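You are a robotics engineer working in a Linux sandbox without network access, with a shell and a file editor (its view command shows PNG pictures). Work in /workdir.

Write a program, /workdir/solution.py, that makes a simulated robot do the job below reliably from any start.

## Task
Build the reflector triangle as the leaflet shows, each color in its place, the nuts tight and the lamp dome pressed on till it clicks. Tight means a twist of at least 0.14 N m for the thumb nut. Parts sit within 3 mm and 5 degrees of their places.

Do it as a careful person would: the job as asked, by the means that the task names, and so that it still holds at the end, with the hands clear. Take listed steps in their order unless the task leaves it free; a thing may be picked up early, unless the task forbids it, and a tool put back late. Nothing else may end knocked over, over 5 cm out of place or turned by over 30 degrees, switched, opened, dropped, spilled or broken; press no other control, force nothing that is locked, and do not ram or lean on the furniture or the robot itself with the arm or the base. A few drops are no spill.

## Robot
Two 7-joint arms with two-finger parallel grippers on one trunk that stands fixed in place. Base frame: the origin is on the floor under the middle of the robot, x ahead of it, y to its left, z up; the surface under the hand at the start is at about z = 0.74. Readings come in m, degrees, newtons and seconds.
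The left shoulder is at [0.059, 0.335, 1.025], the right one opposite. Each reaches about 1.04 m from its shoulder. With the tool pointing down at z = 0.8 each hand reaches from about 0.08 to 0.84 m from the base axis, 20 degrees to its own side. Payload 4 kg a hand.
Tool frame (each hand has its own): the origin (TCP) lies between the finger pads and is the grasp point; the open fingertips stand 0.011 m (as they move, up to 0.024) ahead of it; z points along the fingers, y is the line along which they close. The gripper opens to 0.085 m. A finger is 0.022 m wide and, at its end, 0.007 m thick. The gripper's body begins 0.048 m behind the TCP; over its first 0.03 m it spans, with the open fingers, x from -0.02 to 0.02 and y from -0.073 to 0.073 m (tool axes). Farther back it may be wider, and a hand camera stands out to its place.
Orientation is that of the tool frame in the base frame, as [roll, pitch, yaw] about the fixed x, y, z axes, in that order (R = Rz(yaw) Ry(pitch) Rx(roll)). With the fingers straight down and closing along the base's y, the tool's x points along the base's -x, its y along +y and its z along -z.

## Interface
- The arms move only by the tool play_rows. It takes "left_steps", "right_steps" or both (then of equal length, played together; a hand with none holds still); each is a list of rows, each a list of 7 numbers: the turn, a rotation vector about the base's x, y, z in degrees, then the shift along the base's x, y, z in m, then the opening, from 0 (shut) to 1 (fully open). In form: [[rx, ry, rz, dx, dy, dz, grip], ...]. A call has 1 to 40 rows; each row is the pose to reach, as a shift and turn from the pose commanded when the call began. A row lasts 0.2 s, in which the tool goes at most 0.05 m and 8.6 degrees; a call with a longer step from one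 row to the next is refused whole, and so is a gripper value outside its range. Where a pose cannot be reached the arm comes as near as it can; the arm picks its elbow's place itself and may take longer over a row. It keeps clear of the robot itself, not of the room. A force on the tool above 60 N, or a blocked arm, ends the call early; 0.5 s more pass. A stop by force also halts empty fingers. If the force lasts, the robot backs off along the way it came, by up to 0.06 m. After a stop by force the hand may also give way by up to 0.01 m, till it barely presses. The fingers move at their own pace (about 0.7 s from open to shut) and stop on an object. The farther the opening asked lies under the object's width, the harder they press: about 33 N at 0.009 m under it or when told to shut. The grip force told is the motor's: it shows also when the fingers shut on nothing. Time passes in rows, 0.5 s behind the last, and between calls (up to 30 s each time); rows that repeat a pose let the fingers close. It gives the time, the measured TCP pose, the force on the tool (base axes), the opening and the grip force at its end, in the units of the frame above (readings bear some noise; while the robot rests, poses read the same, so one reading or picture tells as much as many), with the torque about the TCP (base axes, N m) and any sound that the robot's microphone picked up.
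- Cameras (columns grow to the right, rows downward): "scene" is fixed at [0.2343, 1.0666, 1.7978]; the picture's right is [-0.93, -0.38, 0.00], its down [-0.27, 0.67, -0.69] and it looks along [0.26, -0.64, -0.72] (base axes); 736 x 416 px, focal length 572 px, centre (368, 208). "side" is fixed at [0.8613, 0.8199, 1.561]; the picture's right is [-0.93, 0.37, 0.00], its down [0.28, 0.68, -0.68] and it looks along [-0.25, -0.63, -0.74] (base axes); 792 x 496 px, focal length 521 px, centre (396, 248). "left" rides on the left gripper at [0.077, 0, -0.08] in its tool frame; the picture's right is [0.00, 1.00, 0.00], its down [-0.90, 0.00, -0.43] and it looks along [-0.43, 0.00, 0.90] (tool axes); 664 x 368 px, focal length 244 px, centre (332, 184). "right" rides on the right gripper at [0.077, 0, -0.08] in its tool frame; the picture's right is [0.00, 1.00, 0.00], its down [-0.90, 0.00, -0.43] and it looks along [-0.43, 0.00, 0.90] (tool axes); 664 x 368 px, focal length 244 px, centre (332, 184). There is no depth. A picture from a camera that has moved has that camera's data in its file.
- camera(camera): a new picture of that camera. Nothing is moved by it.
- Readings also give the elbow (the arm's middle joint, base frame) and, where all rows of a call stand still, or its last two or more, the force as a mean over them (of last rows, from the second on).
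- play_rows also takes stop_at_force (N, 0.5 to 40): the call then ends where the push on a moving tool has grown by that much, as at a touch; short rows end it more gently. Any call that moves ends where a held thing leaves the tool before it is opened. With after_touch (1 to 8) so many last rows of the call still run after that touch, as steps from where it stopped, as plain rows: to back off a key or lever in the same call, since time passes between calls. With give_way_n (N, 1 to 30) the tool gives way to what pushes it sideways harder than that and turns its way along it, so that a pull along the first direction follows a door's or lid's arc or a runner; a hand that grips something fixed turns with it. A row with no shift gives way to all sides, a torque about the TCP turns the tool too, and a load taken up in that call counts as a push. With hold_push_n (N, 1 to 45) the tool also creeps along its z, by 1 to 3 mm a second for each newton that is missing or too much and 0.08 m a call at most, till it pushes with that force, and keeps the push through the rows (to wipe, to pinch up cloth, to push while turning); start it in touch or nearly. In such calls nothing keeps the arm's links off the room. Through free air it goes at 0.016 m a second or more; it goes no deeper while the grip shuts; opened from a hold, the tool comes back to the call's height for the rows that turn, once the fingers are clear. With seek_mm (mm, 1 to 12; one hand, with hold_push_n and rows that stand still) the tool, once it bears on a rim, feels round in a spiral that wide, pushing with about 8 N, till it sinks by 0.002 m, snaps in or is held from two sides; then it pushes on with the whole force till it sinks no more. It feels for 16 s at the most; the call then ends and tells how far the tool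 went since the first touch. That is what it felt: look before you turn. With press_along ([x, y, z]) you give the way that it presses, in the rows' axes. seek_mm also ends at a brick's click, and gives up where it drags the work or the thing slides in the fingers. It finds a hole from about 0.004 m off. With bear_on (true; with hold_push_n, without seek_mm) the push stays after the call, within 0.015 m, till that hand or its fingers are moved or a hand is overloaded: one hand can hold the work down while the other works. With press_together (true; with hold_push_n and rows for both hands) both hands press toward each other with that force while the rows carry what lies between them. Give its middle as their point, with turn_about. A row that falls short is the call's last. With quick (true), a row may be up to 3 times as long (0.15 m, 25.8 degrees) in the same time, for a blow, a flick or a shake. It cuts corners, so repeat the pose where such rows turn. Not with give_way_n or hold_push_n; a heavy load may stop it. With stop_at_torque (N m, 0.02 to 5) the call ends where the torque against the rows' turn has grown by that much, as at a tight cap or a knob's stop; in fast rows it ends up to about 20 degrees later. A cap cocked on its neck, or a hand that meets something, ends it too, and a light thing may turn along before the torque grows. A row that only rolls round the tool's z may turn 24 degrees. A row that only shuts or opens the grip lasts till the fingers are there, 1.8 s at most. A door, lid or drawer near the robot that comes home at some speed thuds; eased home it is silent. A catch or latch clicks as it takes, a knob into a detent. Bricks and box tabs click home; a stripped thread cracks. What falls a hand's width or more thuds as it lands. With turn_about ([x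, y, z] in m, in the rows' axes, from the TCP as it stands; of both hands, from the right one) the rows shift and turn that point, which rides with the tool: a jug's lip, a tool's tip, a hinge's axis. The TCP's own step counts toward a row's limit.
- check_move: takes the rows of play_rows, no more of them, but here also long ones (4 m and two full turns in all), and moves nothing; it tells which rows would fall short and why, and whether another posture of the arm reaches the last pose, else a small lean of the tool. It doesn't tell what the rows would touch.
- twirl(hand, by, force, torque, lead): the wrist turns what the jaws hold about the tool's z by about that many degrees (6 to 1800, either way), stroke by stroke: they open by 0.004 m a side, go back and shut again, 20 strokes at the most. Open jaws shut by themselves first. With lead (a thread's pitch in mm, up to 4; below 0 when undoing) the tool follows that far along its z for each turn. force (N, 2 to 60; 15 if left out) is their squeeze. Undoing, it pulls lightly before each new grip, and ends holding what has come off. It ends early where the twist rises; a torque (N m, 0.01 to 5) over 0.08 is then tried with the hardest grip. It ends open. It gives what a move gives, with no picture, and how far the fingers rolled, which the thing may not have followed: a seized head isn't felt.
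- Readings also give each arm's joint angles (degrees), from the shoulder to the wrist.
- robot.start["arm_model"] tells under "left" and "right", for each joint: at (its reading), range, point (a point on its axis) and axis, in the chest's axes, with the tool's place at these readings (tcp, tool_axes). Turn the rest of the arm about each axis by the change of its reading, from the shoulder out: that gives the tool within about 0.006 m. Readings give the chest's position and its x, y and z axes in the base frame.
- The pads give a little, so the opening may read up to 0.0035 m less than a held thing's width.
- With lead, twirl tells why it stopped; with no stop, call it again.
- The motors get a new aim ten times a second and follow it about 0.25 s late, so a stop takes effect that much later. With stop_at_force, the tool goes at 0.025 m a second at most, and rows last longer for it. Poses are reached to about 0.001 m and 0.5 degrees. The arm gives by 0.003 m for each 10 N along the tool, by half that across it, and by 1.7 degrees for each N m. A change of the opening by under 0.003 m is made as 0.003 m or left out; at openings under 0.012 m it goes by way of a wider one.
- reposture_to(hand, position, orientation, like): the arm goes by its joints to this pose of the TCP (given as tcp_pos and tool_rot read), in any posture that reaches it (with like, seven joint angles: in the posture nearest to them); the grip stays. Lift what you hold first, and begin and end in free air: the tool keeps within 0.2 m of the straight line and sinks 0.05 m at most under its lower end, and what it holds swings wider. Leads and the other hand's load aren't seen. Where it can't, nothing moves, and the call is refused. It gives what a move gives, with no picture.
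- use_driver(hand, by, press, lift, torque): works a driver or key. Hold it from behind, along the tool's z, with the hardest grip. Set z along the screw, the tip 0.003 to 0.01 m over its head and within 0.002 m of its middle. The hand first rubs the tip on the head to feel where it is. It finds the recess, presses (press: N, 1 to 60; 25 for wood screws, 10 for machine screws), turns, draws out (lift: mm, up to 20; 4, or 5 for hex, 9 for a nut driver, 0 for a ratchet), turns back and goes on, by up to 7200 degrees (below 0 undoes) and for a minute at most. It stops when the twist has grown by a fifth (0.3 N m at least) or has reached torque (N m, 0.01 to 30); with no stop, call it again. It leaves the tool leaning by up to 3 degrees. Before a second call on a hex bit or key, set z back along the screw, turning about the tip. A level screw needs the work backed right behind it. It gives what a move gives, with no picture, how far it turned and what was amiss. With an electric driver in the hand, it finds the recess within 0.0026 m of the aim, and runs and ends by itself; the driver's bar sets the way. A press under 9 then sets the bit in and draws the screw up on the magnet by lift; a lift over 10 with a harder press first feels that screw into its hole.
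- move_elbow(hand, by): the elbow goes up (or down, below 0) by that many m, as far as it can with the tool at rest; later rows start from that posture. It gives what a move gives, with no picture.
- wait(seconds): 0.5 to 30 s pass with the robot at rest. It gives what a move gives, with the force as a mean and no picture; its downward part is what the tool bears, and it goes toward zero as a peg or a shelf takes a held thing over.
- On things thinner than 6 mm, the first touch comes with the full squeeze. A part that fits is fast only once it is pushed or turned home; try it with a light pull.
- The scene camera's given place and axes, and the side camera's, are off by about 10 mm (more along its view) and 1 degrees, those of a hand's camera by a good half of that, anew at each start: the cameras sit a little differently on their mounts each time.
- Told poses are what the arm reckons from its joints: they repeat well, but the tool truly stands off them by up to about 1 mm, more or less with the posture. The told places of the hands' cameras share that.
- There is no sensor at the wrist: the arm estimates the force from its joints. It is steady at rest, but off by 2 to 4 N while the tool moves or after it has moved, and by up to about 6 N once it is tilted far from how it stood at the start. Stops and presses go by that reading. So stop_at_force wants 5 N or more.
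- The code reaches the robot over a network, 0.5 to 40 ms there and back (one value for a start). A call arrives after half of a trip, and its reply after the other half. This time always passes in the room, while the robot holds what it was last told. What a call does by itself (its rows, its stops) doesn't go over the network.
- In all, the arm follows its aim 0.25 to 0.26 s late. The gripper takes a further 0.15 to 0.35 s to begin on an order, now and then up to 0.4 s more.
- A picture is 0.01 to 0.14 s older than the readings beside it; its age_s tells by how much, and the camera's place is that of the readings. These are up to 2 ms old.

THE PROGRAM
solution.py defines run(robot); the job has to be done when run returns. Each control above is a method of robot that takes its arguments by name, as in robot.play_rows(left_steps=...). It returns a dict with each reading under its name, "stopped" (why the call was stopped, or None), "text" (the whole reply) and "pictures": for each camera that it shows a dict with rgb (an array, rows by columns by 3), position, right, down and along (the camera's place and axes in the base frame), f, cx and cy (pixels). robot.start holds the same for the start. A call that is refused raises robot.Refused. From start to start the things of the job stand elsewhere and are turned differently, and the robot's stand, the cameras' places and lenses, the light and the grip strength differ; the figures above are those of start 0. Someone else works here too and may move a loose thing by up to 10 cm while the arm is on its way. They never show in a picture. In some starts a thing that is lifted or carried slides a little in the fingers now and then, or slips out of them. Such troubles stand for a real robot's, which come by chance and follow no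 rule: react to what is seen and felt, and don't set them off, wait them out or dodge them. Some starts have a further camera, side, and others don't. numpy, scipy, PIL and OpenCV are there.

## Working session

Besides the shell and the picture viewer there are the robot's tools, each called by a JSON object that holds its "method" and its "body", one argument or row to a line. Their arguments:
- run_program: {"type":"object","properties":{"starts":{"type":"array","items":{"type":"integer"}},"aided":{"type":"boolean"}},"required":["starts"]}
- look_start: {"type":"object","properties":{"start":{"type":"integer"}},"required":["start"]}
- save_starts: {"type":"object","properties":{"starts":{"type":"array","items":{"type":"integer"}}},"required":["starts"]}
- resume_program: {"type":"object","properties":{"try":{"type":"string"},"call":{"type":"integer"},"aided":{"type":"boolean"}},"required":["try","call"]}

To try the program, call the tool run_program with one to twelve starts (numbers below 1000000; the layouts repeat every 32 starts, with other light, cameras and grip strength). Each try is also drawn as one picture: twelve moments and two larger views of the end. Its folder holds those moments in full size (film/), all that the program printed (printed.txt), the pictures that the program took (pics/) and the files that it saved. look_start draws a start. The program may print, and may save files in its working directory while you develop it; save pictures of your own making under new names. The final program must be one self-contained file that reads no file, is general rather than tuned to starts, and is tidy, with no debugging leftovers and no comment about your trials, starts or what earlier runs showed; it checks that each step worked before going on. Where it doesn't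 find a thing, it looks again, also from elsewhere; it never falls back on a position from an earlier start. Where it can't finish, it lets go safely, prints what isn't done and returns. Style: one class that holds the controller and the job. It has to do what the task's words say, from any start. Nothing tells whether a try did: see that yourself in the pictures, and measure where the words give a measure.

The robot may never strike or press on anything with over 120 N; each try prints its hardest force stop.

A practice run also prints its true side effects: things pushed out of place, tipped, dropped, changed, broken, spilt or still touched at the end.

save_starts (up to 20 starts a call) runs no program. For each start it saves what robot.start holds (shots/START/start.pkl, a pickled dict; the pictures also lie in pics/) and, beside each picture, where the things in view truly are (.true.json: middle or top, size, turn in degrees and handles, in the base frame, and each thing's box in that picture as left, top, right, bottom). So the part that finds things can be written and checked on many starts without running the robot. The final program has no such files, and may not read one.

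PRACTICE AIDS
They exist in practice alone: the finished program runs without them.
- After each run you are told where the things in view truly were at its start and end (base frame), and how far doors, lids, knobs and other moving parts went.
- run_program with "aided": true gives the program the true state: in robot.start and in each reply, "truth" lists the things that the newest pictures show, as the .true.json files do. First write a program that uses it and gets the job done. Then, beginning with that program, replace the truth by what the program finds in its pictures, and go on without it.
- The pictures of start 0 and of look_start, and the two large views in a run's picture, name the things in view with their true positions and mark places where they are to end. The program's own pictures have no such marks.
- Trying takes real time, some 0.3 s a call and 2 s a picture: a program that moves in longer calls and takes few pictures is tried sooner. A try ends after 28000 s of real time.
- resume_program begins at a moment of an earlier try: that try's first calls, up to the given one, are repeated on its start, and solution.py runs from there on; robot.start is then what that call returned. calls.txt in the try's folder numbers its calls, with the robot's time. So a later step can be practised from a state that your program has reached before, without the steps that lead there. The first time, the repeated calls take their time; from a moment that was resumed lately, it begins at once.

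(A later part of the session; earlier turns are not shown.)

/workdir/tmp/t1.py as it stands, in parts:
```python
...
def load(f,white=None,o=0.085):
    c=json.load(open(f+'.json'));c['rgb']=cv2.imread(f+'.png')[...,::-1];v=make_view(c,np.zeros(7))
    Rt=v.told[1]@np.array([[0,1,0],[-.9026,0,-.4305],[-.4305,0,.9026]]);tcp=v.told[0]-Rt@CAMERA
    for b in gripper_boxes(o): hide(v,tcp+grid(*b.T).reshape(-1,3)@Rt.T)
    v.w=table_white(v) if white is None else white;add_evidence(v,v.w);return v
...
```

{"method": "run_program", "body": {
  "starts": [64,65,67,70]
}}

```text
start 64: the program ran to its end; ended at 827 s after 656 calls; force stops 0; side effects: none; picture: runs/017_start64/film.png
truly, at the start (base frame, m): back plate middle [0.656, 0.22, 0.764], turned -90.0 degrees; white round reflector middle [0.622, -0.019, 0.758], turned -90.0 degrees; red round reflector middle [0.552, 0.048, 0.758], turned -90.0 degrees; yellow round reflector middle [0.708, -0.025, 0.758], turned -154.0 degrees; red round reflector middle [0.59, -0.184, 0.758], turned 158.0 degrees; white round reflector middle [0.378, -0.23, 0.749], turned 11.0 degrees; red round reflector middle [0.79, -0.178, 0.758], turned -141.0 degrees; yellow round reflector middle [0.552, -0.019, 0.758], turned -90.0 degrees; red round reflector middle [0.622, 0.048, 0.758], turned -90.0 degrees; white round reflector middle [0.692, 0.048, 0.758], turned -90.0 degrees; red round reflector middle [0.552, -0.086, 0.758], turned -90.0 degrees; yellow round reflector middle [0.622, -0.086, 0.758], turned -90.0 degrees; red round reflector middle [0.715, -0.175, 0.758], turned 5.0 degrees; flasher unit middle [0.762, 0.355, 0.758], turned -90.0 degrees; orange face plate middle [0.656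, 0.49, 0.765], turned -90.0 degrees; thumb nut middle [0.775, -0.007, 0.757], turned 119.0 degrees
truly, at the end (base frame, m): back plate middle [0.656, 0.22, 0.764], turned -90.0 degrees; white round reflector middle [0.569, 0.119, 0.763], turned -80.0 degrees; red round reflector middle [0.57, 0.17, 0.763], turned -61.0 degrees; yellow round reflector middle [0.57, 0.219, 0.763], turned -134.0 degrees; red round reflector middle [0.612, 0.144, 0.763], turned 158.0 degrees; white round reflector middle [0.743, 0.219, 0.763], turned 59.0 degrees; red round reflector middle [0.699, 0.244, 0.763], turned -82.0 degrees; yellow round reflector middle [0.656, 0.269, 0.763], turned -60.0 degrees; red round reflector middle [0.613, 0.295, 0.763], turned -20.0 degrees; white round reflector middle [0.57, 0.319, 0.763], turned -70.0 degrees; red round reflector middle [0.569, 0.27, 0.763], turned -60.0 degrees; yellow round reflector middle [0.657, 0.17, 0.763], turned -58.0 degrees; red round reflector middle [0.699, 0.194, 0.763], turned -6.0 degrees; flasher unit middle [0.628, 0.219, 0.763], turned -100.0 degrees; orange face plate middle [0.656, 0.49, 0.765], turned -90.0 degrees; thumb nut middle [0.775, -0.007, 0.757], turned 119.0 degrees
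filled 12 fast 0 clock 826.6 real 1064 ['502s the yellow part is not where it was seen', '599s a part has left its seat', '615s the white part is not where it was seen', '696s a part has left its seat', '710s the white part is not where it was seen', '771s the white part is not where it was seen', '817s a part has left its seat']

start 65: the program ran to its end; ended at 835 s after 668 calls; force stops 0; side effects: none; picture: runs/017_start65/film.png
truly, at the start (base frame, m): back plate middle [0.606, 0.07, 0.764], turned -90.0 degrees; white round reflector middle [0.572, -0.169, 0.758], turned -90.0 degrees; red round reflector middle [0.502, -0.102, 0.758], turned -90.0 degrees; yellow round reflector middle [0.775, -0.34, 0.755], turned 80.0 degrees; red round reflector middle [0.449, -0.358, 0.749], turned 99.0 degrees; white round reflector middle [0.551, -0.4, 0.749], turned -177.0 degrees; red round reflector middle [0.698, -0.337, 0.758], turned 24.0 degrees; yellow round reflector middle [0.502, -0.169, 0.758], turned -90.0 degrees; red round reflector middle [0.572, -0.102, 0.758], turned -90.0 degrees; white round reflector middle [0.642, -0.102, 0.758], turned -90.0 degrees; red round reflector middle [0.502, -0.236, 0.758], turned -90.0 degrees; yellow round reflector middle [0.572, -0.236, 0.758], turned -90.0 degrees; red round reflector middle [0.664, -0.212, 0.758], turned 165.0 degrees; flasher unit middle [0.712, 0.205, 0.758], turned -90.0 degrees; orange face plate middle [0.529, 0.35, 0.765], turned 3.0 degrees; thumb nut middle [0.698, -0.132, 0.757], turned 169.0 degrees
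truly, at the end (base frame, m): back plate middle [0.606, 0.07, 0.764], turned -90.0 degrees; white round reflector middle [0.52, 0.17, 0.763], turned -60.0 degrees; red round reflector middle [0.563, 0.146, 0.763], turned -66.0 degrees; yellow round reflector middle [0.519, 0.07, 0.763], turned 98.0 degrees; red round reflector middle [0.649, 0.095, 0.763], turned -111.0 degrees; white round reflector middle [0.52, -0.029, 0.763], turned -137.0 degrees; red round reflector middle [0.562, -0.004, 0.763], turned -8.0 degrees; yellow round reflector middle [0.606, 0.021, 0.763], turned -50.0 degrees; red round reflector middle [0.519, 0.02, 0.763], turned -88.0 degrees; white round reflector middle [0.693, 0.07, 0.763], turned -82.0 degrees; red round reflector middle [0.519, 0.12, 0.763], turned -30.0 degrees; yellow round reflector middle [0.606, 0.121, 0.763], turned -40.0 degrees; red round reflector middle [0.65, 0.046, 0.763], turned -146.0 degrees; flasher unit middle [0.578, 0.07, 0.763], turned -110.0 degrees; orange face plate middle [0.529, 0.35, 0.765], turned 3.0 degrees; thumb nut middle [0.698, -0.132, 0.757], turned 169.0 degrees
filled 12 fast 0 clock 835.2 real 987 ['119s it is not clear how the white part lies', '324s it is not clear how the red part lies', '590s a part has left its seat', '679s a part has left its seat', '696s the white part is not where it was seen', '808s a part has left its seat', '824s the white part is not where it was seen']

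start 67: the program ran to its end; ended at 171 s after 135 calls; force stops 0; side effects: none; picture: runs/017_start67/film.png
truly, at the start (base frame, m): back plate middle [0.606, 0.27, 0.764], turned -90.0 degrees; white round reflector middle [0.572, 0.031, 0.758], turned -90.0 degrees; red round reflector middle [0.502, 0.098, 0.758], turned -90.0 degrees; yellow round reflector middle [0.771, -0.148, 0.755], turned 146.0 degrees; red round reflector middle [0.572, -0.192, 0.749], turned 130.0 degrees; white round reflector middle [0.43, -0.129, 0.753], turned -115.0 degrees; red round reflector middle [0.65, -0.129, 0.758], turned -60.0 degrees; yellow round reflector middle [0.502, 0.031, 0.758], turned -90.0 degrees; red round reflector middle [0.572, 0.098, 0.758], turned -90.0 degrees; white round reflector middle [0.642, 0.098, 0.758], turned -90.0 degrees; red round reflector middle [0.347, -0.047, 0.749], turned 27.0 degrees; yellow round reflector middle [0.56, -0.038, 0.758], turned -164.0 degrees; red round reflector middle [0.631, -0.044, 0.758], turned -24.0 degrees; flasher unit middle [0.712, 0.405, 0.758], turned -90.0 degrees; orange face plate middle [0.487, 0.547, 0.762], turned 90.0 degrees; thumb nut middle [0.735, 0.068, 0.757], turned 44.0 degrees
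truly, at the end (base frame, m): back plate middle [0.606, 0.27, 0.764], turned -90.0 degrees; white round reflector middle [0.572, 0.031, 0.758], turned -90.0 degrees; red round reflector middle [0.502, 0.098, 0.758], turned -90.0 degrees; yellow round reflector middle [0.771, -0.148, 0.755], turned 146.0 degrees; red round reflector middle [0.572, -0.192, 0.749], turned 130.0 degrees; white round reflector middle [0.43, -0.129, 0.753], turned -115.0 degrees; red round reflector middle [0.65, -0.129, 0.758], turned -60.0 degrees; yellow round reflector middle [0.502, 0.031, 0.758], turned -90.0 degrees; red round reflector middle [0.572, 0.098, 0.758], turned -90.0 degrees; white round reflector middle [0.642, 0.098, 0.758], turned -90.0 degrees; red round reflector middle [0.347, -0.047, 0.749], turned 27.0 degrees; yellow round reflector middle [0.56, -0.038, 0.758], turned -164.0 degrees; red round reflector middle [0.631, -0.044, 0.758], turned -24.0 degrees; flasher unit middle [0.712, 0.405, 0.758], turned -90.0 degrees; orange face plate middle [0.487, 0.547, 0.762], turned 90.0 degrees; thumb nut middle [0.735, 0.068, 0.757], turned 44.0 degrees
filled 0 fast 0 clock 170.9 real 157 ['75s the left arm fell short of its aim', '90s the left arm fell short of its aim', '105s the left arm fell short of its aim', '120s the left arm fell short of its aim', '134s the left arm fell short of its aim', '150s the left arm fell short of its aim', '165s the left arm fell short of its aim']

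start 70: the program ran to its end; ended at 844 s after 685 calls; force stops 0; side effects: none; picture: runs/017_start70/film.png
truly, at the start (base frame, m): back plate middle [0.606, 0.22, 0.764], turned -90.0 degrees; white round reflector middle [0.578, -0.03, 0.758], turned 46.0 degrees; red round reflector middle [0.502, 0.048, 0.758], turned -90.0 degrees; yellow round reflector middle [0.774, -0.145, 0.756], turned -62.0 degrees; red round reflector middle [0.483, -0.197, 0.756], turned 120.0 degrees; white round reflector middle [0.558, -0.261, 0.749], turned -25.0 degrees; red round reflector middle [0.642, -0.019, 0.758], turned -90.0 degrees; yellow round reflector middle [0.502, -0.019, 0.758], turned -90.0 degrees; red round reflector middle [0.572, 0.048, 0.758], turned -90.0 degrees; white round reflector middle [0.642, 0.058, 0.758], turned -19.0 degrees; red round reflector middle [0.502, -0.086, 0.758], turned -90.0 degrees; yellow round reflector middle [0.572, -0.086, 0.758], turned -90.0 degrees; red round reflector middle [0.787, -0.067, 0.749], turned -29.0 degrees; flasher unit middle [0.712, 0.355, 0.758], turned -90.0 degrees; orange face plate middle [0.476, 0.511, 0.761], turned 79.0 degrees; thumb nut middle [0.702, 0.019, 0.757], turned -157.0 degrees
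truly, at the end (base frame, m): back plate middle [0.607, 0.216, 0.764], turned -90.0 degrees; white round reflector middle [0.521, 0.316, 0.763], turned 76.0 degrees; red round reflector middle [0.521, 0.167, 0.763], turned -108.0 degrees; yellow round reflector middle [0.607, 0.166, 0.763], turned -17.0 degrees; red round reflector middle [0.65, 0.241, 0.763], turned 77.0 degrees; white round reflector middle [0.694, 0.216, 0.763], turned 65.0 degrees; red round reflector middle [0.521, 0.266, 0.763], turned -61.0 degrees; yellow round reflector middle [0.607, 0.266, 0.763], turned -51.0 degrees; red round reflector middle [0.564, 0.291, 0.763], turned -61.0 degrees; white round reflector middle [0.521, 0.117, 0.763], turned -19.0 degrees; red round reflector middle [0.564, 0.142, 0.763], turned -50.0 degrees; yellow round reflector middle [0.52, 0.217, 0.763], turned -61.0 degrees; red round reflector middle [0.65, 0.192, 0.763], turned 60.0 degrees; flasher unit middle [0.578, 0.216, 0.763], turned -100.0 degrees; orange face plate middle [0.476, 0.511, 0.761], turned 79.0 degrees; thumb nut middle [0.702, 0.019, 0.757], turned -157.0 degrees
filled 12 fast 0 clock 843.6 real 1109 ['390s the red part does not go in', '484s the red part does not go in', '717s a part has left its seat', '733s the white part is not where it was seen', '789s the white part is not where it was seen', '812s the white part is not where it was seen', '829s the white part is not where it was seen']
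```

```bash
cd /workdir; grep -v "^     [a-z]*\[" runs/017_start67/log.txt | sed -n 8,40p | cut -c1-330; echo; grep -n -A32 "^STEP" runs/017_start64/log.txt | sed -n 75,125p | cut -c1-190
```

```text
  look #5 calibrate/calibrate right 22.9 [0.4762 0.3072 0.8352] q [80, 68, 35, 44, 1, 59, -71]
  look #6 calibrate/calibrate right 26.6 [0.5068 0.2529 0.8679] q [62, 59, 27, 48, -25, 64, -102]
CAL right [ 0.2963  0.3419 -0.1244  0.0031  0.0023 -0.0017 -0.0001] back[0.577, 0.2693, 0.7535] t0.0 sc0.00 su0.00
STEP 26.6 real 25 ['white'] 18 loose []
  look #7 calibrate/calibrate left 36.5 [0.5889 0.203  1.0072] q [160, -54, 98, 68, 54, 96, 117]
    fit[calibrate] #7 back[0.58, 0.2643, 0.7421] t1.1 sc0.00 su0.80 moved [-2.0, 8.3, -11.3] yaw 0.11
  look #8 calibrate/calibrate left 39.5 [0.5611 0.252  0.8748] q [158, -46, 116, 110, 78, 64, 69]
  look #9 calibrate/calibrate left 42.9 [0.6242 0.2936 0.8725] q [153, -58, 116, 76, 51, 76, 61]
  look #10 calibrate/calibrate left 46.4 [0.4865 0.3079 0.8371] q [120, -45, 120, 128, 51, 14, 14]
  look #11 calibrate/calibrate left 50.0 [0.5453 0.2567 0.8723] q [162, -40, 140, 93, 30, 57, -44]
  look #12 calibrate/calibrate left 54.0 [0.4773 0.2245 0.8282] q [175, -52, 119, 124, 88, 78, -152]
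  look #13 calibrate/calibrate left 57.9 [0.6185 0.2733 0.877 ] q [142, -64, 102, 83, 53, 70, -139]
CAL left [-0.4663  0.2558  0.1588 -0.0016  0.0031 -0.0165 -0.0069] back[0.5771, 0.2699, 0.754] t0.0 sc0.00 su0.00
STEP 57.9 real 55 ['white'] 18 loose []
  look #14 survey/survey left 66.8 [0.4614 0.5135 0.9679] q [111, -64, 75, 95, 62, 101, 95]
  look #15 survey/survey left 70.0 [0.707  0.4878 0.9687] q [143, -68, 88, 48, 77, 99, 122]
  look #16 survey/survey left 73.8 [0.7226 0.1616 0.9684] q [175, -69, 90, 41, 78, 100, 128]
    TEXT None clock: 74.7 | left_tcp_pos: [0.7073, 0.1424, 0.9683] | left_tool_rot: [-177.0, 5.5, -166.6] | left_ft_force: [0.4, 1.4, -1.4] | left_torque: [-0.17, 0.02, -0.07] | left_opening: 0.0851 | left_grip_force: 0.0 | left_joint angles: [175.3, -66.1, 96.6, 43.6, 71.3, 97.1, 127.3] | left_elbow: [0.442, 0.3492, 1.2008] | l
Looking again: the left arm fell short of its aim.
RECOVER 74.7
    TEXT None clock: 77.4 | left_tcp_pos: [0.7071, 0.1453, 0.9786] | left_tool_rot: [-176.9, 5.4, -166.7] | left_ft_force: [1.2, 1.0, -1.7] | left_torque: [-0.06, 0.08, -0.12] | left_opening: 0.0851 | left_grip_force: 0.2 | left_joint angles: [175.6, -65.5, 96.4, 42.0, 71.1, 98.2, 128.4] | left_elbow: [0.44, 0.347, 1.2049] | lef
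STEP 77.4 real 71 ['white'] 18 loose []
  look #17 survey/survey left 81.9 [0.4522 0.5547 0.9677] q [104, -57, 85, 94, 57, 92, 102]
  look #18 survey/survey left 85.3 [0.7006 0.5253 0.9687] q [141, -66, 97, 47, 71, 96, 127]
  look #19 survey/survey left 89.1 [0.7152 0.1995 0.9683] q [168, -66, 96, 47, 71, 96, 129]
    TEXT None clock: 90.5 | left_tcp_pos: [0.6386, 0.1005, 0.969] | left_tool_rot: [-179.0, 2.9, -174.3] | left_ft_force: [-0.3, 0.4, -1.1] | left_torque: [0.07, -0.04, 0.09] | left_opening: 0.0851 | left_grip_force: 0.1 | left_joint angles: [175.2, -64.2, 94.6, 55.6, 67.9, 98.4, 122.5] | left_elbow: [0.436, 0.3492, 1.214] | lef
Looking again: the left arm fell short of its aim.
RECOVER 90.5
    TEXT None clock: 93.0 | left_tcp_pos: [0.6389, 0.1022, 0.9751] | left_tool_rot: [-178.9, 2.7, -173.7] | left_ft_force: [-0.7, 2.2, -1.0] | left_torque: [-0.21, -0.19, -0.13] | left_opening: 0.0851 | left_grip_force: 0.0 | left_joint angles: [175.4, -63.3, 95.8, 54.6, 66.5, 98.4, 123.0] | left_elbow: [0.433, 0.3479, 1.2199] |
STEP 93.0 real 86 ['white'] 18 loose []
  look #20 survey/survey left 97.2 [0.4227 0.5008 0.968 ] q [104, -56, 80, 103, 54, 91, 97]
  look #21 survey/survey left 100.5 [0.6963 0.4789 0.9678] q [148, -67, 98, 38, 70, 103, 130]
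  look #22 survey/survey left 104.2 [0.6851 0.1487 0.969 ] q [171, -65, 95, 53, 70, 95, 121]

81-  look #30 fit_part/pick_up/inspect left 144.5 [ 0.6469 -0.0335  0.8438] q [27, 66, -18, 35, 17, 81, 104]
82-    measure #30 white[0.6225, -0.0188, 0.7494] t0.0 sc0.68 su0.92 moved [0.9, 0.1, 0.3] [0.55, 0.72]
83-    plan left lean 0 twist 72 open 0.0432 h 28.5 ([-57.8, -100.0, 0.0], 73)
84-  look #31 fit_part/pick_up left 147.6 [ 0.6229 -0.0191  0.807 ] q [26, 63, -18, 49, 17, 71, 100]
85-    measure #31 white[0.623, -0.0188, 0.7494] t0.0 sc0.73 su0.93 moved [0.4, 0.0, 0.0] [0.62, 0.67, 0.79]
86-    plan left lean 0 twist 82 open 0.0432 h 28.5 ([-57.8, -100.0, 0.0], 83)
87-    hold [0.8, -0.1, 28.4] w 0.029 42.1
88-  look #32 fit_part left 156.3 [0.5703 0.1191 0.8212] q [15, 47, -14, 81, 12, 54, 88]
89-    fit[check_hold] #32 white[0.5699, 0.1182, 0.7928] t0.2 sc0.00 su0.98 moved [0.0, -0.3, 0.1] score 0.44 tool [0.2, -0.2, -0.1]
90-    fit[check_hold] #32 white[0.5696, 0.1177, 0.7937] t0.3 sc0.00 su0.98 moved [-0.2, -0.8, 0.9] score 0.42 tool [0.8, -0.2, -0.9]
91-    hold [1.0, -0.2, 28.4] w 0.029 42.4
92-    fit[track_plate] #32 back[0.6274, 0.22, 0.7539] t0.0 sc0.00 su1.00 moved [-0.2, 0.7, 0.1] yaw 0.07
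93-    probe white 6 True at [-0.1, -0.3, 0.5] tool [0.3, -0.0] w 0.029 [0.1, -1.4, 1.1]
94-  look #33 fit_part left 164.5 [0.5696 0.1208 0.8179] q [14, 47, -14, 81, 13, 54, 88]
95-    fit[track_plate] #33 back[0.6276, 0.22, 0.7539] t0.0 sc0.00 su1.00 moved [0.2, -0.0, 0.0] yaw 0.06
96-    fit[is_seated] #33 white[0.5704, 0.1199, 0.7539] t0.0 sc0.00 su0.82 moved [0.4, 0.0, -0.0] score 0.62 tool [-0.2, -0.4, 0.0]
97:STEP 164.5 real 185 ['white'] 16 loose ['f0.8', 'n0.2', 'n0.3', 'w0.3', 'n0.3', 'n0.3', 'n0.4', 'r0.8', 'r0.9', 'r0.8', 'w0.4', 'n0.3', 'n0.3', 'd0.4', 'y0.9', 'y0.8', 'n0.9', 'r0.8', 'd1
98-  look #34 fit_part/pick_up/inspect left 168.2 [ 0.3739 -0.1641  0.85  ] q [47, 49, -22, 71, 18, 63, 79]
99-  look #35 fit_part/pick_up/inspect left 171.4 [ 0.4003 -0.246   0.8338] q [53, 62, -20, 45, 19, 75, 81]
100-    measure #35 white[0.3782, -0.2303, 0.7403] t0.0 sc0.57 su0.96 moved [1.5, -0.7, 0.2] [0.51, 0.6]
101-    plan left lean 0 twist 101 open 0.0432 h 28.5 ([115.5, 0.0, 0.0], 100)
102-  look #36 fit_part/pick_up left 173.9 [ 0.3786 -0.2305  0.7989] q [53, 60, -19, 56, 18, 66, 70]
103-    measure #36 white[0.3786, -0.2303, 0.7403] t0.0 sc0.52 su0.95 moved [0.4, -0.0, 0.0] [0.42, 0.5, 0.44]
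104-    plan left lean 0 twist 111 open 0.0432 h 28.5 ([115.5, 0.0, 0.0], 110)
105-    hold [-0.4, 0.1, 28.2] w 0.029 41.6
106-  look #37 fit_part left 187.3 [0.7426 0.2197 0.822 ] q [7, 66, -7, 36, 6, 78, 69]
107-    fit[check_hold] #37 white[0.7427, 0.2193, 0.7937] t0.0 sc0.00 su1.00 moved [0.2, -0.8, -0.1] score 0.30 tool [0.9, -0.0, 0.1]
108-    fit[check_hold] #37 white[0.7427, 0.2195, 0.7932] t0.6 sc0.00 su1.00 moved [0.2, -0.6, -0.6] score 0.32 tool [0.6, -0.0, 0.6]
109-    hold [0.4, -0.0, 28.3] w 0.0287 41.6
110-    fit[track_plate] #37 back[0.627, 0.22, 0.7535] t0.0 sc0.00 su0.97 moved [-0.5, -0.0, -0.4] yaw 0.08
111-    probe white 6 True at [-0.2, 0.0, 2.0] tool [-0.1, 0.2] w 0.0287 [1.4, 0.9, 1.5]
112-    probe white 8 True at [-0.4, 0.0, 2.0] tool [-0.1, 0.4] w 0.0287 [1.4, 1.1, 1.1]
113-    probe white 6 True at [1.0, 0.0, 2.0] tool [0.1, -1.0] w 0.0287 [1.0, -0.3, 1.1]
114-    probe white 8 True at [1.0, 0.1, 2.0] tool [0.0, -1.0] w 0.0287 [1.2, -0.2, 0.8]
115-    probe white 6 True at [-0.1, -1.0, 1.9] tool [0.9, 0.3] w 0.0287 [-0.4, 0.6, 1.8]
116-  look #38 fit_part left 208.3 [0.7423 0.2191 0.8186] q [7, 66, -7, 36, 7, 78, 69]
117-    fit[track_plate] #38 back[0.6271, 0.2197, 0.7534] t0.0 sc0.00 su0.96 moved [0.0, -0.2, -0.5] yaw 0.11
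118-    fit[is_seated] #38 white[0.7424, 0.2204, 0.7535] t0.0 sc0.00 su0.83 moved [-0.2, 0.4, 0.0] score 0.67 tool [-0.4, 0.1, -0.0]
119:STEP 208.3 real 266 ['red'] 15 loose ['f0.8', 'n0.2', 'n0.3', 'w0.3', 'n0.3', 'n0.3', 'n0.4', 'r0.8', 'r0.8', 'n0.3', 'n0.3', 'd0.4', 'y0.9', 'y0.8', 'n0.9', 'r0.8', 'd1.0', 'r0.8', 'n0.
120-  look #39 fit_part/pick_up/inspect left 211.9 [ 0.5068 -0.0378  0.8576] q [32, 47, -14, 72, 12, 63, 61]
121-  look #40 fit_part/pick_up/inspect left 215.3 [ 0.5799 -0.0859  0.8432] q [34, 61, -14, 45, 12, 75, 65]
122-    measure #40 red[0.5523, -0.086, 0.7492] t0.0 sc0.78 su0.92 moved [-1.0, 1.0, 0.3] [0.79, 0.75]
123-    plan left lean 0 twist 110 open 0.0432 h 28.5 ([-57.7, 50.0, 0.0], 117)
124-  look #41 fit_part/pick_up left 218.2 [ 0.5527 -0.0866  0.8075] q [35, 60, -14, 55, 13, 67, 63]
125-    measure #41 red[0.5526, -0.0858, 0.7492] t0.0 sc0.74 su0.93 moved [0.3, 0.2, -0.0] [0.74, 0.71, 0.72]
126-    plan left lean 0 twist 120 open 0.0432 h 28.5 ([-57.7, 50.0, 0.0], 117)
127-    hold [0.1, -0.2, 28.2] w 0.029 41.5
128-  look #42 fit_part left 229.2 [0.5687 0.2692 0.8218] q [3, 42, -6, 90, 5, 48, 59]
129-    fit[check_hold] #42 red[0.5688, 0.2693, 0.7936] t0.4 sc0.00 su0.98 moved [-0.0, 0.2, 0.0] score 0.35 tool [-0.2, -0.0, -0.0]
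130-    fit[check_hold] #42 red[0.5688, 0.2692, 0.7938] t0.5 sc0.00 su0.95 moved [0.0, 0.0, 0.3] score 0.35 tool [-0.0, -0.0, -0.3]
131-    hold [-0.0, -0.0, 28.2] w 0.029 41.8
```

```bash
cd /workdir; for s in 64 65 70; do grep -B15 -m1 "left its seat" runs/017_start$s/log.txt | grep -E "white|look" | cut -c1-170; done; grep -h probe runs/017_start{64,65}/log.txt | cut -c11-120; grep -h CAL runs/017_start*/log.txt
```

```text
  look #99 fit_face left 599.4 [0.5789 0.2288 0.8837] q [9, 38, -3, 83, 2, 59, -1]
    fit[is_seated] #99 white[0.7434, 0.2193, 0.7537] t0.0 sc0.00 su0.00 moved [0.0, 0.0, 0.0] score 0.00 tool [0.0, 0.0, 0.0]
    fit[is_seated] #99 white[0.5698, 0.3195, 0.7537] t0.0 sc0.00 su0.76 moved [-0.4, 0.2, 0.0] score 0.45 tool [-0.4, -0.1, -0.0]
    fit[is_seated] #99 white[0.57, 0.118, 0.7536] t0.0 sc0.00 su0.82 moved [-0.1, -1.2, 0.0] score 0.49 tool [0.1, 1.2, -0.0]
  look #103 fit_face left 590.5 [0.5324 0.0936 0.884 ] q [31, 38, 7, 84, -5, 59, 5]
    fit[is_seated] #103 white[0.6926, 0.0702, 0.754] t0.1 sc0.00 su0.00 moved [0.0, 0.0, 0.0] score 0.00 tool [0.0, 0.0, 0.0]
    fit[is_seated] #103 white[0.5187, 0.1723, 0.7541] t0.1 sc0.00 su0.89 moved [-0.8, 1.7, 0.0] score 0.37 tool [-1.5, -1.2, -0.0]
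    fit[is_seated] #103 white[0.5193, -0.0302, 0.7539] t0.1 sc0.00 su0.71 moved [0.2, -0.7, 0.0] score 0.56 tool [0.5, 0.6, -0.0]
  look #105 fit_face left 717.0 [0.5299 0.2262 0.8837] q [28, 34, 25, 94, -17, 55, 16]
    fit[is_seated] #105 white[0.6942, 0.2138, 0.754] t0.0 sc0.00 su0.00 moved [0.0, 0.0, 0.0] score 0.00 tool [0.0, 0.0, 0.0]
    fit[is_seated] #105 white[0.5212, 0.3152, 0.7541] t0.0 sc0.00 su0.83 moved [-0.4, 0.3, 0.0] score 0.42 tool [-0.4, -0.2, -0.0]
    fit[is_seated] #105 white[0.5201, 0.1142, 0.754] t0.0 sc0.00 su0.76 moved [-0.2, -0.8, -0.0] score 0.49 tool [-0.0, 0.8, 0.0]
white 6 True at [0.4, 0.2, 0.6] tool [-0.4, -0.2] w 0.029 [2.2, 0.1, 1.9]
white 6 True at [-0.1, -0.3, 0.5] tool [0.3, -0.0] w 0.029 [0.1, -1.4, 1.1]
white 6 True at [-0.2, 0.0, 2.0] tool [-0.1, 0.2] w 0.0287 [1.4, 0.9, 1.5]
white 8 True at [-0.4, 0.0, 2.0] tool [-0.1, 0.4] w 0.0287 [1.4, 1.1, 1.1]
white 6 True at [1.0, 0.0, 2.0] tool [0.1, -1.0] w 0.0287 [1.0, -0.3, 1.1]
white 8 True at [1.0, 0.1, 2.0] tool [0.0, -1.0] w 0.0287 [1.2, -0.2, 0.8]
white 6 True at [-0.1, -1.0, 1.9] tool [0.9, 0.3] w 0.0287 [-0.4, 0.6, 1.8]
red 6 True at [0.2, 0.3, 4.6] tool [-0.3, -0.3] w 0.029 [0.7, -0.9, 0.8]
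red 6 True at [0.2, -1.0, 5.6] tool [1.0, 0.1] w 0.029 [1.5, -1.0, 0.5]
red 8 True at [0.5, -1.1, 5.5] tool [1.2, -0.1] w 0.029 [2.1, -0.5, -0.1]
red 6 True at [-0.8, 0.7, 0.8] tool [-1.0, 0.5] w 0.029 [1.1, 0.0, 1.5]
red 6 True at [-0.4, 0.1, 4.4] tool [-0.3, 0.1] w 0.029 [2.9, -1.5, 0.3]
red 6 True at [1.1, -1.1, 5.0] tool [1.6, 0.2] w 0.029 [1.9, -1.6, 1.0]
red 6 True at [0.1, 0.0, 4.4] tool [0.1, -0.1] w 0.029 [1.2, -0.3, 0.5]
red 6 True at [-1.1, 1.4, 0.9] tool [-1.7, -0.4] w 0.029 [1.2, 1.2, 1.0]
red 6 True at [0.1, 0.1, 0.9] tool [0.1, -0.0] w 0.029 [4.0, 0.0, 2.3]
red 6 True at [0.1, 0.1, 4.0] tool [0.0, -0.1] w 0.0287 [1.8, -0.1, 0.4]
red 6 True at [-0.5, -0.1, 0.6] tool [-0.4, 0.4] w 0.0287 [1.5, 0.0, 1.5]
red 6 True at [0.0, -0.3, 0.4] tool [0.3, 0.1] w 0.029 [2.5, 1.2, 2.2]
red 6 True at [0.6, -0.1, 4.5] tool [-0.0, -0.6] w 0.029 [0.3, -0.1, 1.3]
red 6 True at [-0.2, -0.3, 0.6] tool [0.3, 0.1] w 0.029 [0.6, -0.4, 1.7]
yellow 6 True at [-0.3, -0.2, 0.7] tool [0.0, 0.3] w 0.0287 [1.0, 0.3, 1.6]
yellow 6 True at [0.0, 0.0, 4.1] tool [0.0, -0.0] w 0.029 [2.3, -0.3, 0.2]
yellow 6 True at [-0.7, -0.1, 0.8] tool [-0.6, 0.4] w 0.029 [2.6, 0.8, 1.3]
yellow 6 True at [-0.1, 0.1, 1.1] tool [-0.1, -0.0] w 0.029 [1.3, 0.7, 2.3]
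flasher 6 True at [-0.3, 0.1, 0.5] tool [-0.3, -0.0] w 0.0308 [2.6, -0.3, 2.5]
white 6 True at [0.8, -0.2, 1.0] tool [0.8, 0.0] w 0.0287 [1.4, 1.2, 1.9]
white 6 True at [-0.1, -0.7, 1.4] tool [0.1, 0.7] w 0.0287 [4.1, -0.9, 1.2]
white 6 True at [-0.1, -0.5, 0.6] tool [-0.3, 0.3] w 0.0292 [-0.6, 1.3, 0.2]
white 6 True at [0.1, 0.3, 4.1] tool [-0.3, -0.1] w 0.0287 [0.9, -0.1, -1.0]
white 6 True at [0.2, -0.7, 5.0] tool [0.7, -0.2] w 0.0287 [-0.1, 0.3, -0.6]
white 6 True at [0.1, 0.8, 0.4] tool [-0.8, -0.1] w 0.0287 [2.2, -1.5, -1.2]
white 6 False at [0.8, -0.1, 0.5] tool [-0.1, -0.8] w 0.0287 [1.0, 0.7, 4.2]
red 6 True at [-0.6, 0.6, 0.8] tool [-0.8, 0.3] w 0.0287 [0.9, -1.6, -1.4]
red 6 True at [0.4, 0.4, 2.0] tool [-0.4, -0.4] w 0.0281 [1.8, 1.4, 0.1]
red 6 True at [0.3, 0.0, 5.1] tool [-0.1, -0.3] w 0.0287 [1.8, 0.1, -1.6]
red 6 True at [-0.7, -0.7, 1.7] tool [0.9, 0.4] w 0.0287 [0.2, -0.9, -2.9]
red 6 True at [0.4, -0.2, 1.6] tool [0.4, 0.1] w 0.0284 [0.8, -0.2, -0.6]
red 6 True at [0.2, 0.2, 0.1] tool [0.1, -0.3] w 0.0292 [-0.8, 0.0, -0.4]
red 6 True at [-0.8, -0.3, 0.3] tool [-0.8, -0.1] w 0.0287 [0.0, -0.4, -0.5]
yellow 6 True at [-0.5, -0.1, 0.5] tool [0.4, 0.2] w 0.0292 [2.1, 0.7, 0.6]
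yellow 6 True at [0.9, -0.5, 5.0] tool [1.0, 0.2] w 0.0287 [0.3, -1.0, -1.8]
yellow 6 True at [-0.9, 0.2, 1.0] tool [-0.9, 0.1] w 0.0287 [0.4, -0.3, -1.2]
yellow 6 True at [0.1, 0.2, 5.4] tool [0.0, -0.2] w 0.0292 [0.1, -0.3, -3.0]
yellow 8 True at [0.0, 0.1, 5.3] tool [-0.0, -0.1] w 0.0292 [-0.5, -1.1, -2.0]
yellow 6 True at [0.3, -0.8, 4.9] tool [0.6, 0.6] w 0.0292 [1.8, -0.2, -2.7]
yellow 6 True at [-1.1, 0.0, 1.2] tool [-1.0, 0.4] w 0.0292 [0.1, -0.5, -0.6]
flasher 6 True at [0.2, -0.2, 4.8] tool [0.2, 0.1] w 0.0304 [-0.3, -1.8, -1.3]
flasher 6 True at [-0.1, -0.1, 0.9] tool [-0.1, 0.1] w 0.0304 [1.5, 0.0, -0.3]
white 6 True at [0.4, 0.2, 1.3] tool [0.4, -0.3] w 0.0292 [1.3, -1.2, -0.8]
white 6 True at [0.5, -0.2, 1.4] tool [0.5, 0.0] w 0.0287 [0.7, -1.2, -1.7]
red 6 True at [-0.1, -0.4, 1.4] tool [0.4, -0.0] w 0.0287 [2.2, -0.8, -3.0]
CAL right [-0.113  -0.0075  0.2821  0.0069 -0.0032 -0.0053  0.0031] back[0.6286, 0.2204, 0.7536] t0.0 sc0.00 su0.00
CAL left [ 0.4344 -0.2674 -0.2213 -0.002  -0.0017 -0.0047 -0.0002] back[0.6274, 0.2196, 0.7539] t0.0 sc0.00 su0.00
CAL right [-0.115  -0.1677  0.2074  0.0019 -0.0059 -0.0034  0.0036] back[0.5768, 0.0702, 0.7536] t0.0 sc0.00 su0.00
CAL left [ 0.0912 -0.0825 -0.2597 -0.0022  0.0006  0.0011  0.0004] back[0.5767, 0.0699, 0.7542] t0.0 sc0.00 su0.00
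CAL right [ 0.2963  0.3419 -0.1244  0.0031  0.0023 -0.0017 -0.0001] back[0.577, 0.2693, 0.7535] t0.0 sc0.00 su0.00
CAL left [-0.4663  0.2558  0.1588 -0.0016  0.0031 -0.0165 -0.0069] back[0.5771, 0.2699, 0.754] t0.0 sc0.00 su0.00
CAL right [-0.159  -0.0985 -0.5579  0.0015 -0.006  -0.0069  0.001 ] back[0.5781, 0.221, 0.7533] t0.0 sc0.00 su0.00
CAL left [ 0.141  -0.1763 -0.2249  0.0049  0.005   0.0017  0.0005] back[0.5774, 0.218, 0.7541] t0.0 sc0.00 su0.00
```

```bash
cd /workdir; cat > tools/ins.py <<'E'
import sys,re,json,numpy as np
def L(s,k):return np.array(json.loads(re.search(k+r' (\[[^\]]*\])',s).group(1)))
def parse(d):
    R=[]
    for st in open(d+'/log.txt').read().split('\nSTEP'):
        ls=st.split('\n');ch=[l for l in ls if 'fit[check_hold]' in l];pr=[l for l in ls if 'probe' in l];se=[l for l in ls if 'fit[is_seated]' in l];pl=[l for l in ls if '  plan ' in l]
        if ch:
            su=[float(re.search(r'su([\d.]+)',l).group(1)) for l in ch]
            R.append(dict(d=d,t=float(ls[0].split()[0]),kind=re.search(r' (\w+)\[0',ch[0]).group(1),hand=pl[-1].split()[1],lean=int(pl[-1].split()[3]),firm=L(ch[0],'tool'),slid=L(ch[1],'tool'),su=su,tl=float(re.search(r' t([\d.]+)',ch[1]).group(1)),
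              pr=[(*L(l,'tool'),L(l,'at')[2],int(l.split()[2])) for l in pr],w=[float(re.search(r' w ([\d.]+)',l).group(1)) for l in ls if ' w 0' in l],seat=L(se[0],'tool') if se else None,ok='Looking again' not in st,n=int(re.search(r'#(\d+)',ch[0]).group(1))))
    return R
if __name__=='__main__':
  for d in sys.argv[2:]:
    print(d)
    for r in parse(d):
        if re.search(sys.argv[1],r['kind']):print(f"{r['t']:4.0f} #{r['n']} {r['kind'][:3]} {r['hand'][0]}{r['lean']:2d} f{r['firm'][:2].tolist()} s{r['slid'].tolist()} t{r['tl']} {r['su']} w{r['w'][0]*1e3:.1f}/{r['w'][-1]*1e3:.1f} seat{None if r['seat'] is None else r['seat'][:2].tolist()}",' '.join(f'({x},{y}:{z})' for x,y,z,f in r['pr']),'' if r['ok'] else 'FAIL')
E
python3 tools/ins.py . runs/017_start{64,65,70} | cut -c1-420; python3 - <<'E'
import pickle,numpy as np
for s in range(32):
    S=pickle.load(open(f'/workdir/shots/{s}/start.pkl','rb'));print(s,np.round(S['left_joint angles']).astype(int).tolist(),np.round(S['right_joint angles']).astype(int).tolist())
E
```

```text
runs/017_start64
  98 #27 whi l 0 f[0.0, -0.3] s[0.6, -0.4, -0.8] t0.9 [0.98, 0.98] w29.0/29.0 seat[-1.1, 0.0] (-0.4,-0.2:0.6) 
 137 #32 whi l 0 f[0.2, -0.2] s[0.8, -0.2, -0.9] t0.3 [0.98, 0.98] w29.0/29.0 seat[-0.2, -0.4] (0.3,-0.0:0.5) 
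 164 #37 whi l 0 f[0.9, -0.0] s[0.6, -0.0, 0.6] t0.6 [1.0, 1.0] w29.0/28.7 seat[-0.4, 0.1] (-0.1,0.2:2.0) (-0.1,0.4:2.0) (0.1,-1.0:2.0) (0.0,-1.0:2.0) (0.9,0.3:1.9) 
 208 #42 red l 0 f[-0.2, -0.0] s[-0.0, -0.0, -0.3] t0.5 [0.98, 0.95] w29.0/29.0 seat[-1.1, 0.5] (-0.3,-0.3:4.6) (1.0,0.1:5.6) (1.2,-0.1:5.5) (-1.0,0.5:0.8) 
 245 #47 red l 0 f[-0.3, 0.3] s[0.4, 0.3, -0.8] t0.8 [0.95, 1.0] w29.0/29.0 seat[-1.5, -0.2] (-0.3,0.1:4.4) (1.6,0.2:5.0) (0.1,-0.1:4.4) (-1.7,-0.4:0.9) 
 282 #52 red l 0 f[-0.4, 1.1] s[0.3, 0.9, -1.0] t1.3 [0.93, 0.91] w29.0/29.0 seat[-0.5, -0.4] (0.1,-0.0:0.9) 
 311 #57 red l10 f[0.1, 0.3] s[1.0, 0.4, -0.9] t2.4 [0.96, 0.98] w28.7/28.7 seat[-0.7, 0.7] (0.0,-0.1:4.0) (-0.4,0.4:0.6) 
 397 #68 red l 0 f[0.2, -0.2] s[0.9, -0.1, -1.0] t0.7 [0.98, 0.98] w29.0/29.0 seat[-0.7, 0.1] (0.3,0.1:0.4) 
 432 #73 red l 0 f[-0.3, -0.2] s[0.3, -0.3, -0.8] t0.8 [0.98, 1.0] w29.0/29.0 seat[-0.2, 0.1] (-0.0,-0.6:4.5) (0.3,0.1:0.6) 
 466 #78 yel l10 f[-0.1, 0.2] s[0.1, 0.2, 0.1] t1.5 [1.0, 1.0] w28.7/28.7 seat[-0.1, 0.3] (0.0,0.3:0.7) 
 510 #87 yel l 0 f[-0.1, 0.6] s[0.3, 0.7, -0.7] t1.1 [0.98, 1.0] w29.0/29.0 seat[-1.0, 0.2] (0.0,-0.0:4.1) (-0.6,0.4:0.8) 
 540 #92 yel l 0 f[-0.2, 0.4] s[0.2, 0.5, -0.7] t0.4 [1.0, 1.0] w29.0/29.0 seat[-0.4, 0.2] (-0.1,-0.0:1.1) 
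 568 #97 fla l 0 f[0.3, 0.9] s[-0.5, 1.5, 0.3] t4.1 [0.97, 0.72] w30.8/30.8 seat[-1.4, 0.2] (-0.3,-0.0:0.5) 
 624 #117 whi l 0 f[0.2, 0.5] s[0.4, 0.6, -0.2] t0.5 [1.0, 1.0] w28.7/28.7 seat[0.2, -0.1] (0.8,0.0:1.0) 
 780 #140 whi l 0 f[-0.5, 0.5] s[-0.0, 0.5, -0.6] t0.8 [1.0, 1.0] w28.7/28.7 seat[-0.2, 0.5] (0.1,0.7:1.4) 
runs/017_start65
 126 #32 whi r 0 f[0.1, -0.4] s[0.6, -0.4, -0.6] t0.9 [1.0, 1.0] w29.2/29.2 seat[-1.2, 0.4] (-0.3,0.3:0.6) 
 159 #37 whi l10 f[0.0, 0.8] s[0.6, 0.8, -0.7] t1.9 [0.91, 0.93] w28.7/28.7 seat[-1.3, -0.3] (-0.3,-0.1:4.1) (0.7,-0.2:5.0) (-0.8,-0.1:0.4) 
 198 #42 whi l10 f[-0.4, 0.8] s[-0.2, 0.6, -0.3] t1.5 [0.98, 0.98] w28.7/28.7 seat[-0.7, -1.0] (-0.1,-0.8:0.5) 
 224 #47 red l10 f[-1.1, 0.7] s[-0.5, 0.8, -0.5] t4.3 [0.87, 0.89] w28.7/28.7 seat[-1.0, 0.6] (-0.8,0.3:0.8) 
 254 #52 red l 0 f[0.8, -0.6] s[0.8, 0.6, 3.8] t2.0 [0.44, 0.96] w29.2/28.1 seat[-1.9, -0.4] (-0.4,-0.4:2.0) 
 280 #57 red l 0 f[0.7, 0.6] s[1.0, 0.6, -0.0] t1.4 [0.98, 0.98] w29.2/28.7 seat[-0.6, 0.3] (-0.1,-0.3:5.1) (0.9,0.4:1.7) 
 331 #67 red r 0 f[1.8, -0.6] s[0.4, -0.6, 2.8] t1.1 [0.79, 0.95] w29.2/28.4 seat[-1.3, 0.2] (0.4,0.1:1.6) 
 361 #72 red r 0 f[-0.4, -0.7] s[0.3, -0.6, -0.9] t1.0 [0.98, 1.0] w29.2/29.2 seat[0.1, -0.2] (0.1,-0.3:0.1) 
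 389 #78 red r10 f[0.8, -0.8] s[1.2, -0.8, 0.0] t2.0 [0.93, 0.93] w28.7/28.7 seat[-1.1, 0.0] (-0.8,-0.1:0.3) 
 453 #86 yel l 0 f[-0.0, -0.1] s[0.9, -0.2, -1.4] t0.7 [0.89, 1.0] w29.2/29.2 seat[-0.1, 0.1] (0.4,0.2:0.5) 
 485 #91 yel l10 f[-0.8, 0.7] s[-0.1, 0.6, -0.9] t2.2 [0.91, 0.96] w28.7/28.7 seat[-1.4, -0.4] (1.0,0.2:5.0) (-0.9,0.1:1.0) 
 519 #96 yel l 0 f[-0.4, 0.7] s[0.5, 0.9, -1.2] t1.3 [1.0, 0.98] w29.2/29.2 seat[-1.6, 0.2] (0.0,-0.2:5.4) (-0.0,-0.1:5.3) (0.6,0.6:4.9) (-1.0,0.4:1.2) 
 557 #101 fla l 0 f[-0.1, 0.3] s[-2.3, 2.0, 3.8] t1.3 [0.57, 0.67] w30.8/30.4 seat[-1.1, 0.3] (0.2,0.1:4.8) (-0.1,0.1:0.9) 
 596 #119 whi l 0 f[-0.3, 0.4] s[0.2, 0.4, -0.5] t1.0 [0.98, 0.98] w29.2/29.2 seat[-0.5, -0.3] (0.4,-0.3:1.3) 
 706 #139 whi l 0 f[0.0, 0.7] s[0.6, 0.8, -0.8] t0.5 [1.0, 1.0] w28.7/28.7 seat[-0.4, -0.2] (0.5,0.0:1.4) 
 778 #144 red l 0 f[0.1, 0.9] s[0.2, 0.9, -0.1] t0.7 [1.0, 0.95] w28.7/28.7 seat[-1.0, -0.5] (0.4,-0.0:1.4) 
runs/017_start70
  96 #27 whi l 0 f[0.6, -0.9] s[1.2, -1.0, -0.8] t1.0 [0.98, 0.98] w29.1/29.1 seat[-0.7, 0.1] (-0.3,-0.0:0.9) 
 134 #32 whi l 0 f[0.2, -1.2] s[0.8, -1.2, -1.0] t0.5 [1.0, 1.0] w29.1/29.1 seat[-0.8, -0.4] (-0.6,-0.5:0.5) 
 160 #37 whi l20 f[-0.0, 0.6] s[0.6, 0.6, -0.7] t2.0 [0.96, 0.91] w28.3/28.3 seat[0.3, 0.4] (0.5,0.5:0.4) 
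 190 #42 red l 0 f[-0.2, -0.2] s[0.3, -0.1, -0.8] t1.1 [0.98, 0.98] w29.1/29.1 seat[-0.8, -0.1] (-0.3,-0.6:0.1) 
 218 #47 red l 0 f[1.8, -0.6] s[0.6, -0.8, 3.2] t1.6 [0.76, 0.96] w29.1/28.1 seat[-1.4, -0.1] (-0.0,-0.2:1.8) 
 241 #52 red l 0 f[0.2, -0.7] s[0.8, -0.8, -0.8] t0.8 [0.98, 1.0] w29.1/29.1 seat[-0.7, -0.3] (-0.3,0.0:0.8) 
 267 #57 red l 0 f[0.2, -0.5] s[0.8, -0.4, -0.9] t0.7 [0.98, 0.95] w29.1/29.1 seat[-0.3, -0.4] (0.2,-0.1:0.4) 
 294 #63 red r20 f[-0.7, 1.8] s[2.6, -0.1, 1.7] t3.4 [0.43, 0.96] w28.9/28.3 seatNone (0.3,-0.4:2.6) (0.7,-0.4:2.5) (-0.1,0.6:2.7) (0.1,0.6:2.7) (-0.3,-0.1:2.7) (0.1,-0.1:2.6) (-1.1,-0.2:2.6) (-0.9,-0.2:2.6) (2.3,0.1:5.9) (-1.6,0.8:2.5) (-0.8,0.7:2.4) (-1.7,-0.5:2.6) (-1.6,-0.6:2.6) (1.0,0.8:5.8) (1.0,-1.9:5.9) (1.0,-1.9:5.8) (-1.8,0.3:2.5) (-1.0,0.3:2.5) (-0.5,-1.4:4.0) (-2.6,-0.5:2.7) (-2.1,-0.3:2.6) FAIL
 405 #69 red l 0 f[-0.1, -1.3] s[-0.3, -1.1, 0.9] t3.3 [0.88, 0.95] w28.3/28.3 seatNone (0.0,-0.1:2.9) (-0.2,0.2:2.6) (-0.9,-0.2:2.4) (1.0,0.3:2.6) (0.7,0.1:2.5) (-1.0,0.5:6.5) (1.1,-0.2:6.4) (1.3,0.2:6.3) (-1.2,-1.9:7.3) (-1.0,-1.9:7.3) (0.5,-1.2:7.1) (0.3,-1.8:7.3) (0.4,1.7:2.2) (-0.1,1.5:2.2) (-2.5,0.0:2.2) (-2.6,-0.2:2.2) (1.6,-0.3:5.7) (2.0,0.9:6.3) (1.9,0.9:6.2) (-1.8,0.6:4.7) FAIL
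 499 #75 red r20 f[1.1, 0.1] s[0.3, 0.2, 2.1] t3.4 [0.83, 0.98] w28.3/28.3 seat[-0.3, -0.2] (0.1,0.1:0.1) 
 536 #80 red l 0 f[0.7, -0.5] s[1.1, -0.5, -0.6] t0.3 [0.98, 0.98] w29.1/29.1 seat[-1.1, 0.1] (-0.2,0.2:0.7) 
 565 #85 yel l 0 f[1.8, -0.0] s[0.6, -0.1, 2.8] t0.6 [0.81, 1.0] w29.1/28.1 seat[-0.7, 0.3] (0.1,-0.6:5.4) (0.1,-0.6:5.0) (0.0,0.7:1.2) 
 598 #90 yel l 0 f[0.2, -0.4] s[0.7, -0.3, -0.8] t0.9 [1.0, 1.0] w29.1/29.1 seat[-0.7, -0.3] (-0.0,-0.1:0.7) 
 656 #98 yel l 0 f[0.1, -1.1] s[0.8, -1.0, -1.1] t0.8 [1.0, 1.0] w28.9/28.9 seat[-0.7, -0.3] (-0.2,-0.4:0.8) 
 686 #103 fla l 0 f[0.1, -0.8] s[-0.3, -1.3, -0.1] t3.7 [0.96, 0.76] w30.7/30.7 seat[-1.0, -0.2] (-0.0,-0.2:0.9) 
0 [-13, 19, -51, 84, 14, 84, 142] [-11, 30, -46, 79, 21, 80, 145]
1 [21, 23, -20, 70, 8, 88, 140] [-31, 40, -61, 81, 35, 79, 149]
2 [4, 34, -37, 70, 20, 82, 141] [33, 38, 62, 81, -33, 81, -150]
3 [-43, 27, -72, 89, 26, 83, 149] [7, 21, -32, 80, 11, 82, 141]
4 [-5, 26, -35, 77, 14, 82, 151] [-24, 33, -60, 88, 29, 75, 140]
5 [-4, 18, -39, 85, 11, 81, 144] [-15, 31, -50, 86, 24, 74, 143]
6 [-8, 24, -34, 82, 14, 78, 153] [-12, 33, -48, 84, 25, 74, 141]
7 [15, 25, -27, 81, 11, 77, 138] [-54, 35, -91, 91, 35, 90, 142]
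8 [3, 14, -26, 88, 6, 79, 151] [-19, 33, -56, 86, 28, 76, 140]
9 [-5, 12, -31, 89, 6, 82, 154] [-16, 32, -53, 81, 25, 79, 142]
10 [-9, 31, -43, 82, 21, 76, 144] [-3, 20, -42, 84, 13, 81, 141]
11 [-10, 35, -49, 82, 26, 75, 139] [-16, 15, -48, 86, 11, 83, 147]
12 [-7, 18, -43, 84, 12, 83, 144] [-29, 30, -67, 81, 28, 87, 143]
13 [-6, 29, -39, 79, 18, 78, 146] [-34, 21, -73, 90, 20, 84, 140]
14 [9, 35, -32, 70, 18, 79, 141] [34, 25, 68, 88, -23, 82, -145]
15 [-12, 30, -48, 79, 22, 81, 144] [-48, 34, -80, 89, 34, 85, 148]
16 [14, 36, -28, 62, 16, 86, 141] [-41, 33, -81, 86, 33, 89, 141]
17 [6, 31, -28, 74, 15, 79, 146] [28, 26, 51, 92, -21, 72, -153]
18 [-12, 27, -44, 77, 19, 83, 148] [-41, 32, -80, 86, 32, 87, 142]
19 [-13, 20, -32, 87, 11, 76, 160] [-9, 15, -41, 88, 10, 81, 147]
20 [-8, 20, -47, 86, 14, 80, 141] [-33, 34, -74, 85, 33, 85, 139]
21 [8, 35, -31, 73, 18, 77, 141] [-38, 38, -81, 89, 37, 85, 135]
22 [-12, 30, -45, 85, 22, 73, 145] [-4, 32, -41, 78, 21, 77, 142]
23 [-4, 24, -30, 79, 12, 80, 154] [-17, 28, -52, 78, 22, 84, 146]
24 [-14, 23, -38, 87, 15, 75, 154] [-35, 38, -79, 88, 37, 84, 135]
25 [2, 21, -37, 85, 13, 78, 140] [-33, 31, -73, 80, 29, 90, 143]
26 [3, 15, -26, 86, 6, 81, 150] [-7, 32, -45, 80, 23, 76, 142]
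27 [-21, 27, -51, 87, 21, 76, 148] [-25, 33, -66, 82, 30, 84, 140]
28 [2, 30, -30, 81, 15, 73, 147] [-31, 23, -74, 88, 22, 86, 137]
29 [10, 35, -30, 70, 17, 79, 141] [-43, 36, -84, 89, 36, 87, 138]
30 [3, 21, -36, 83, 12, 80, 141] [-36, 39, -70, 84, 36, 82, 146]
31 [24, 38, -18, 46, 11, 98, 143] [35, 32, 62, 91, -28, 75, -149]
```

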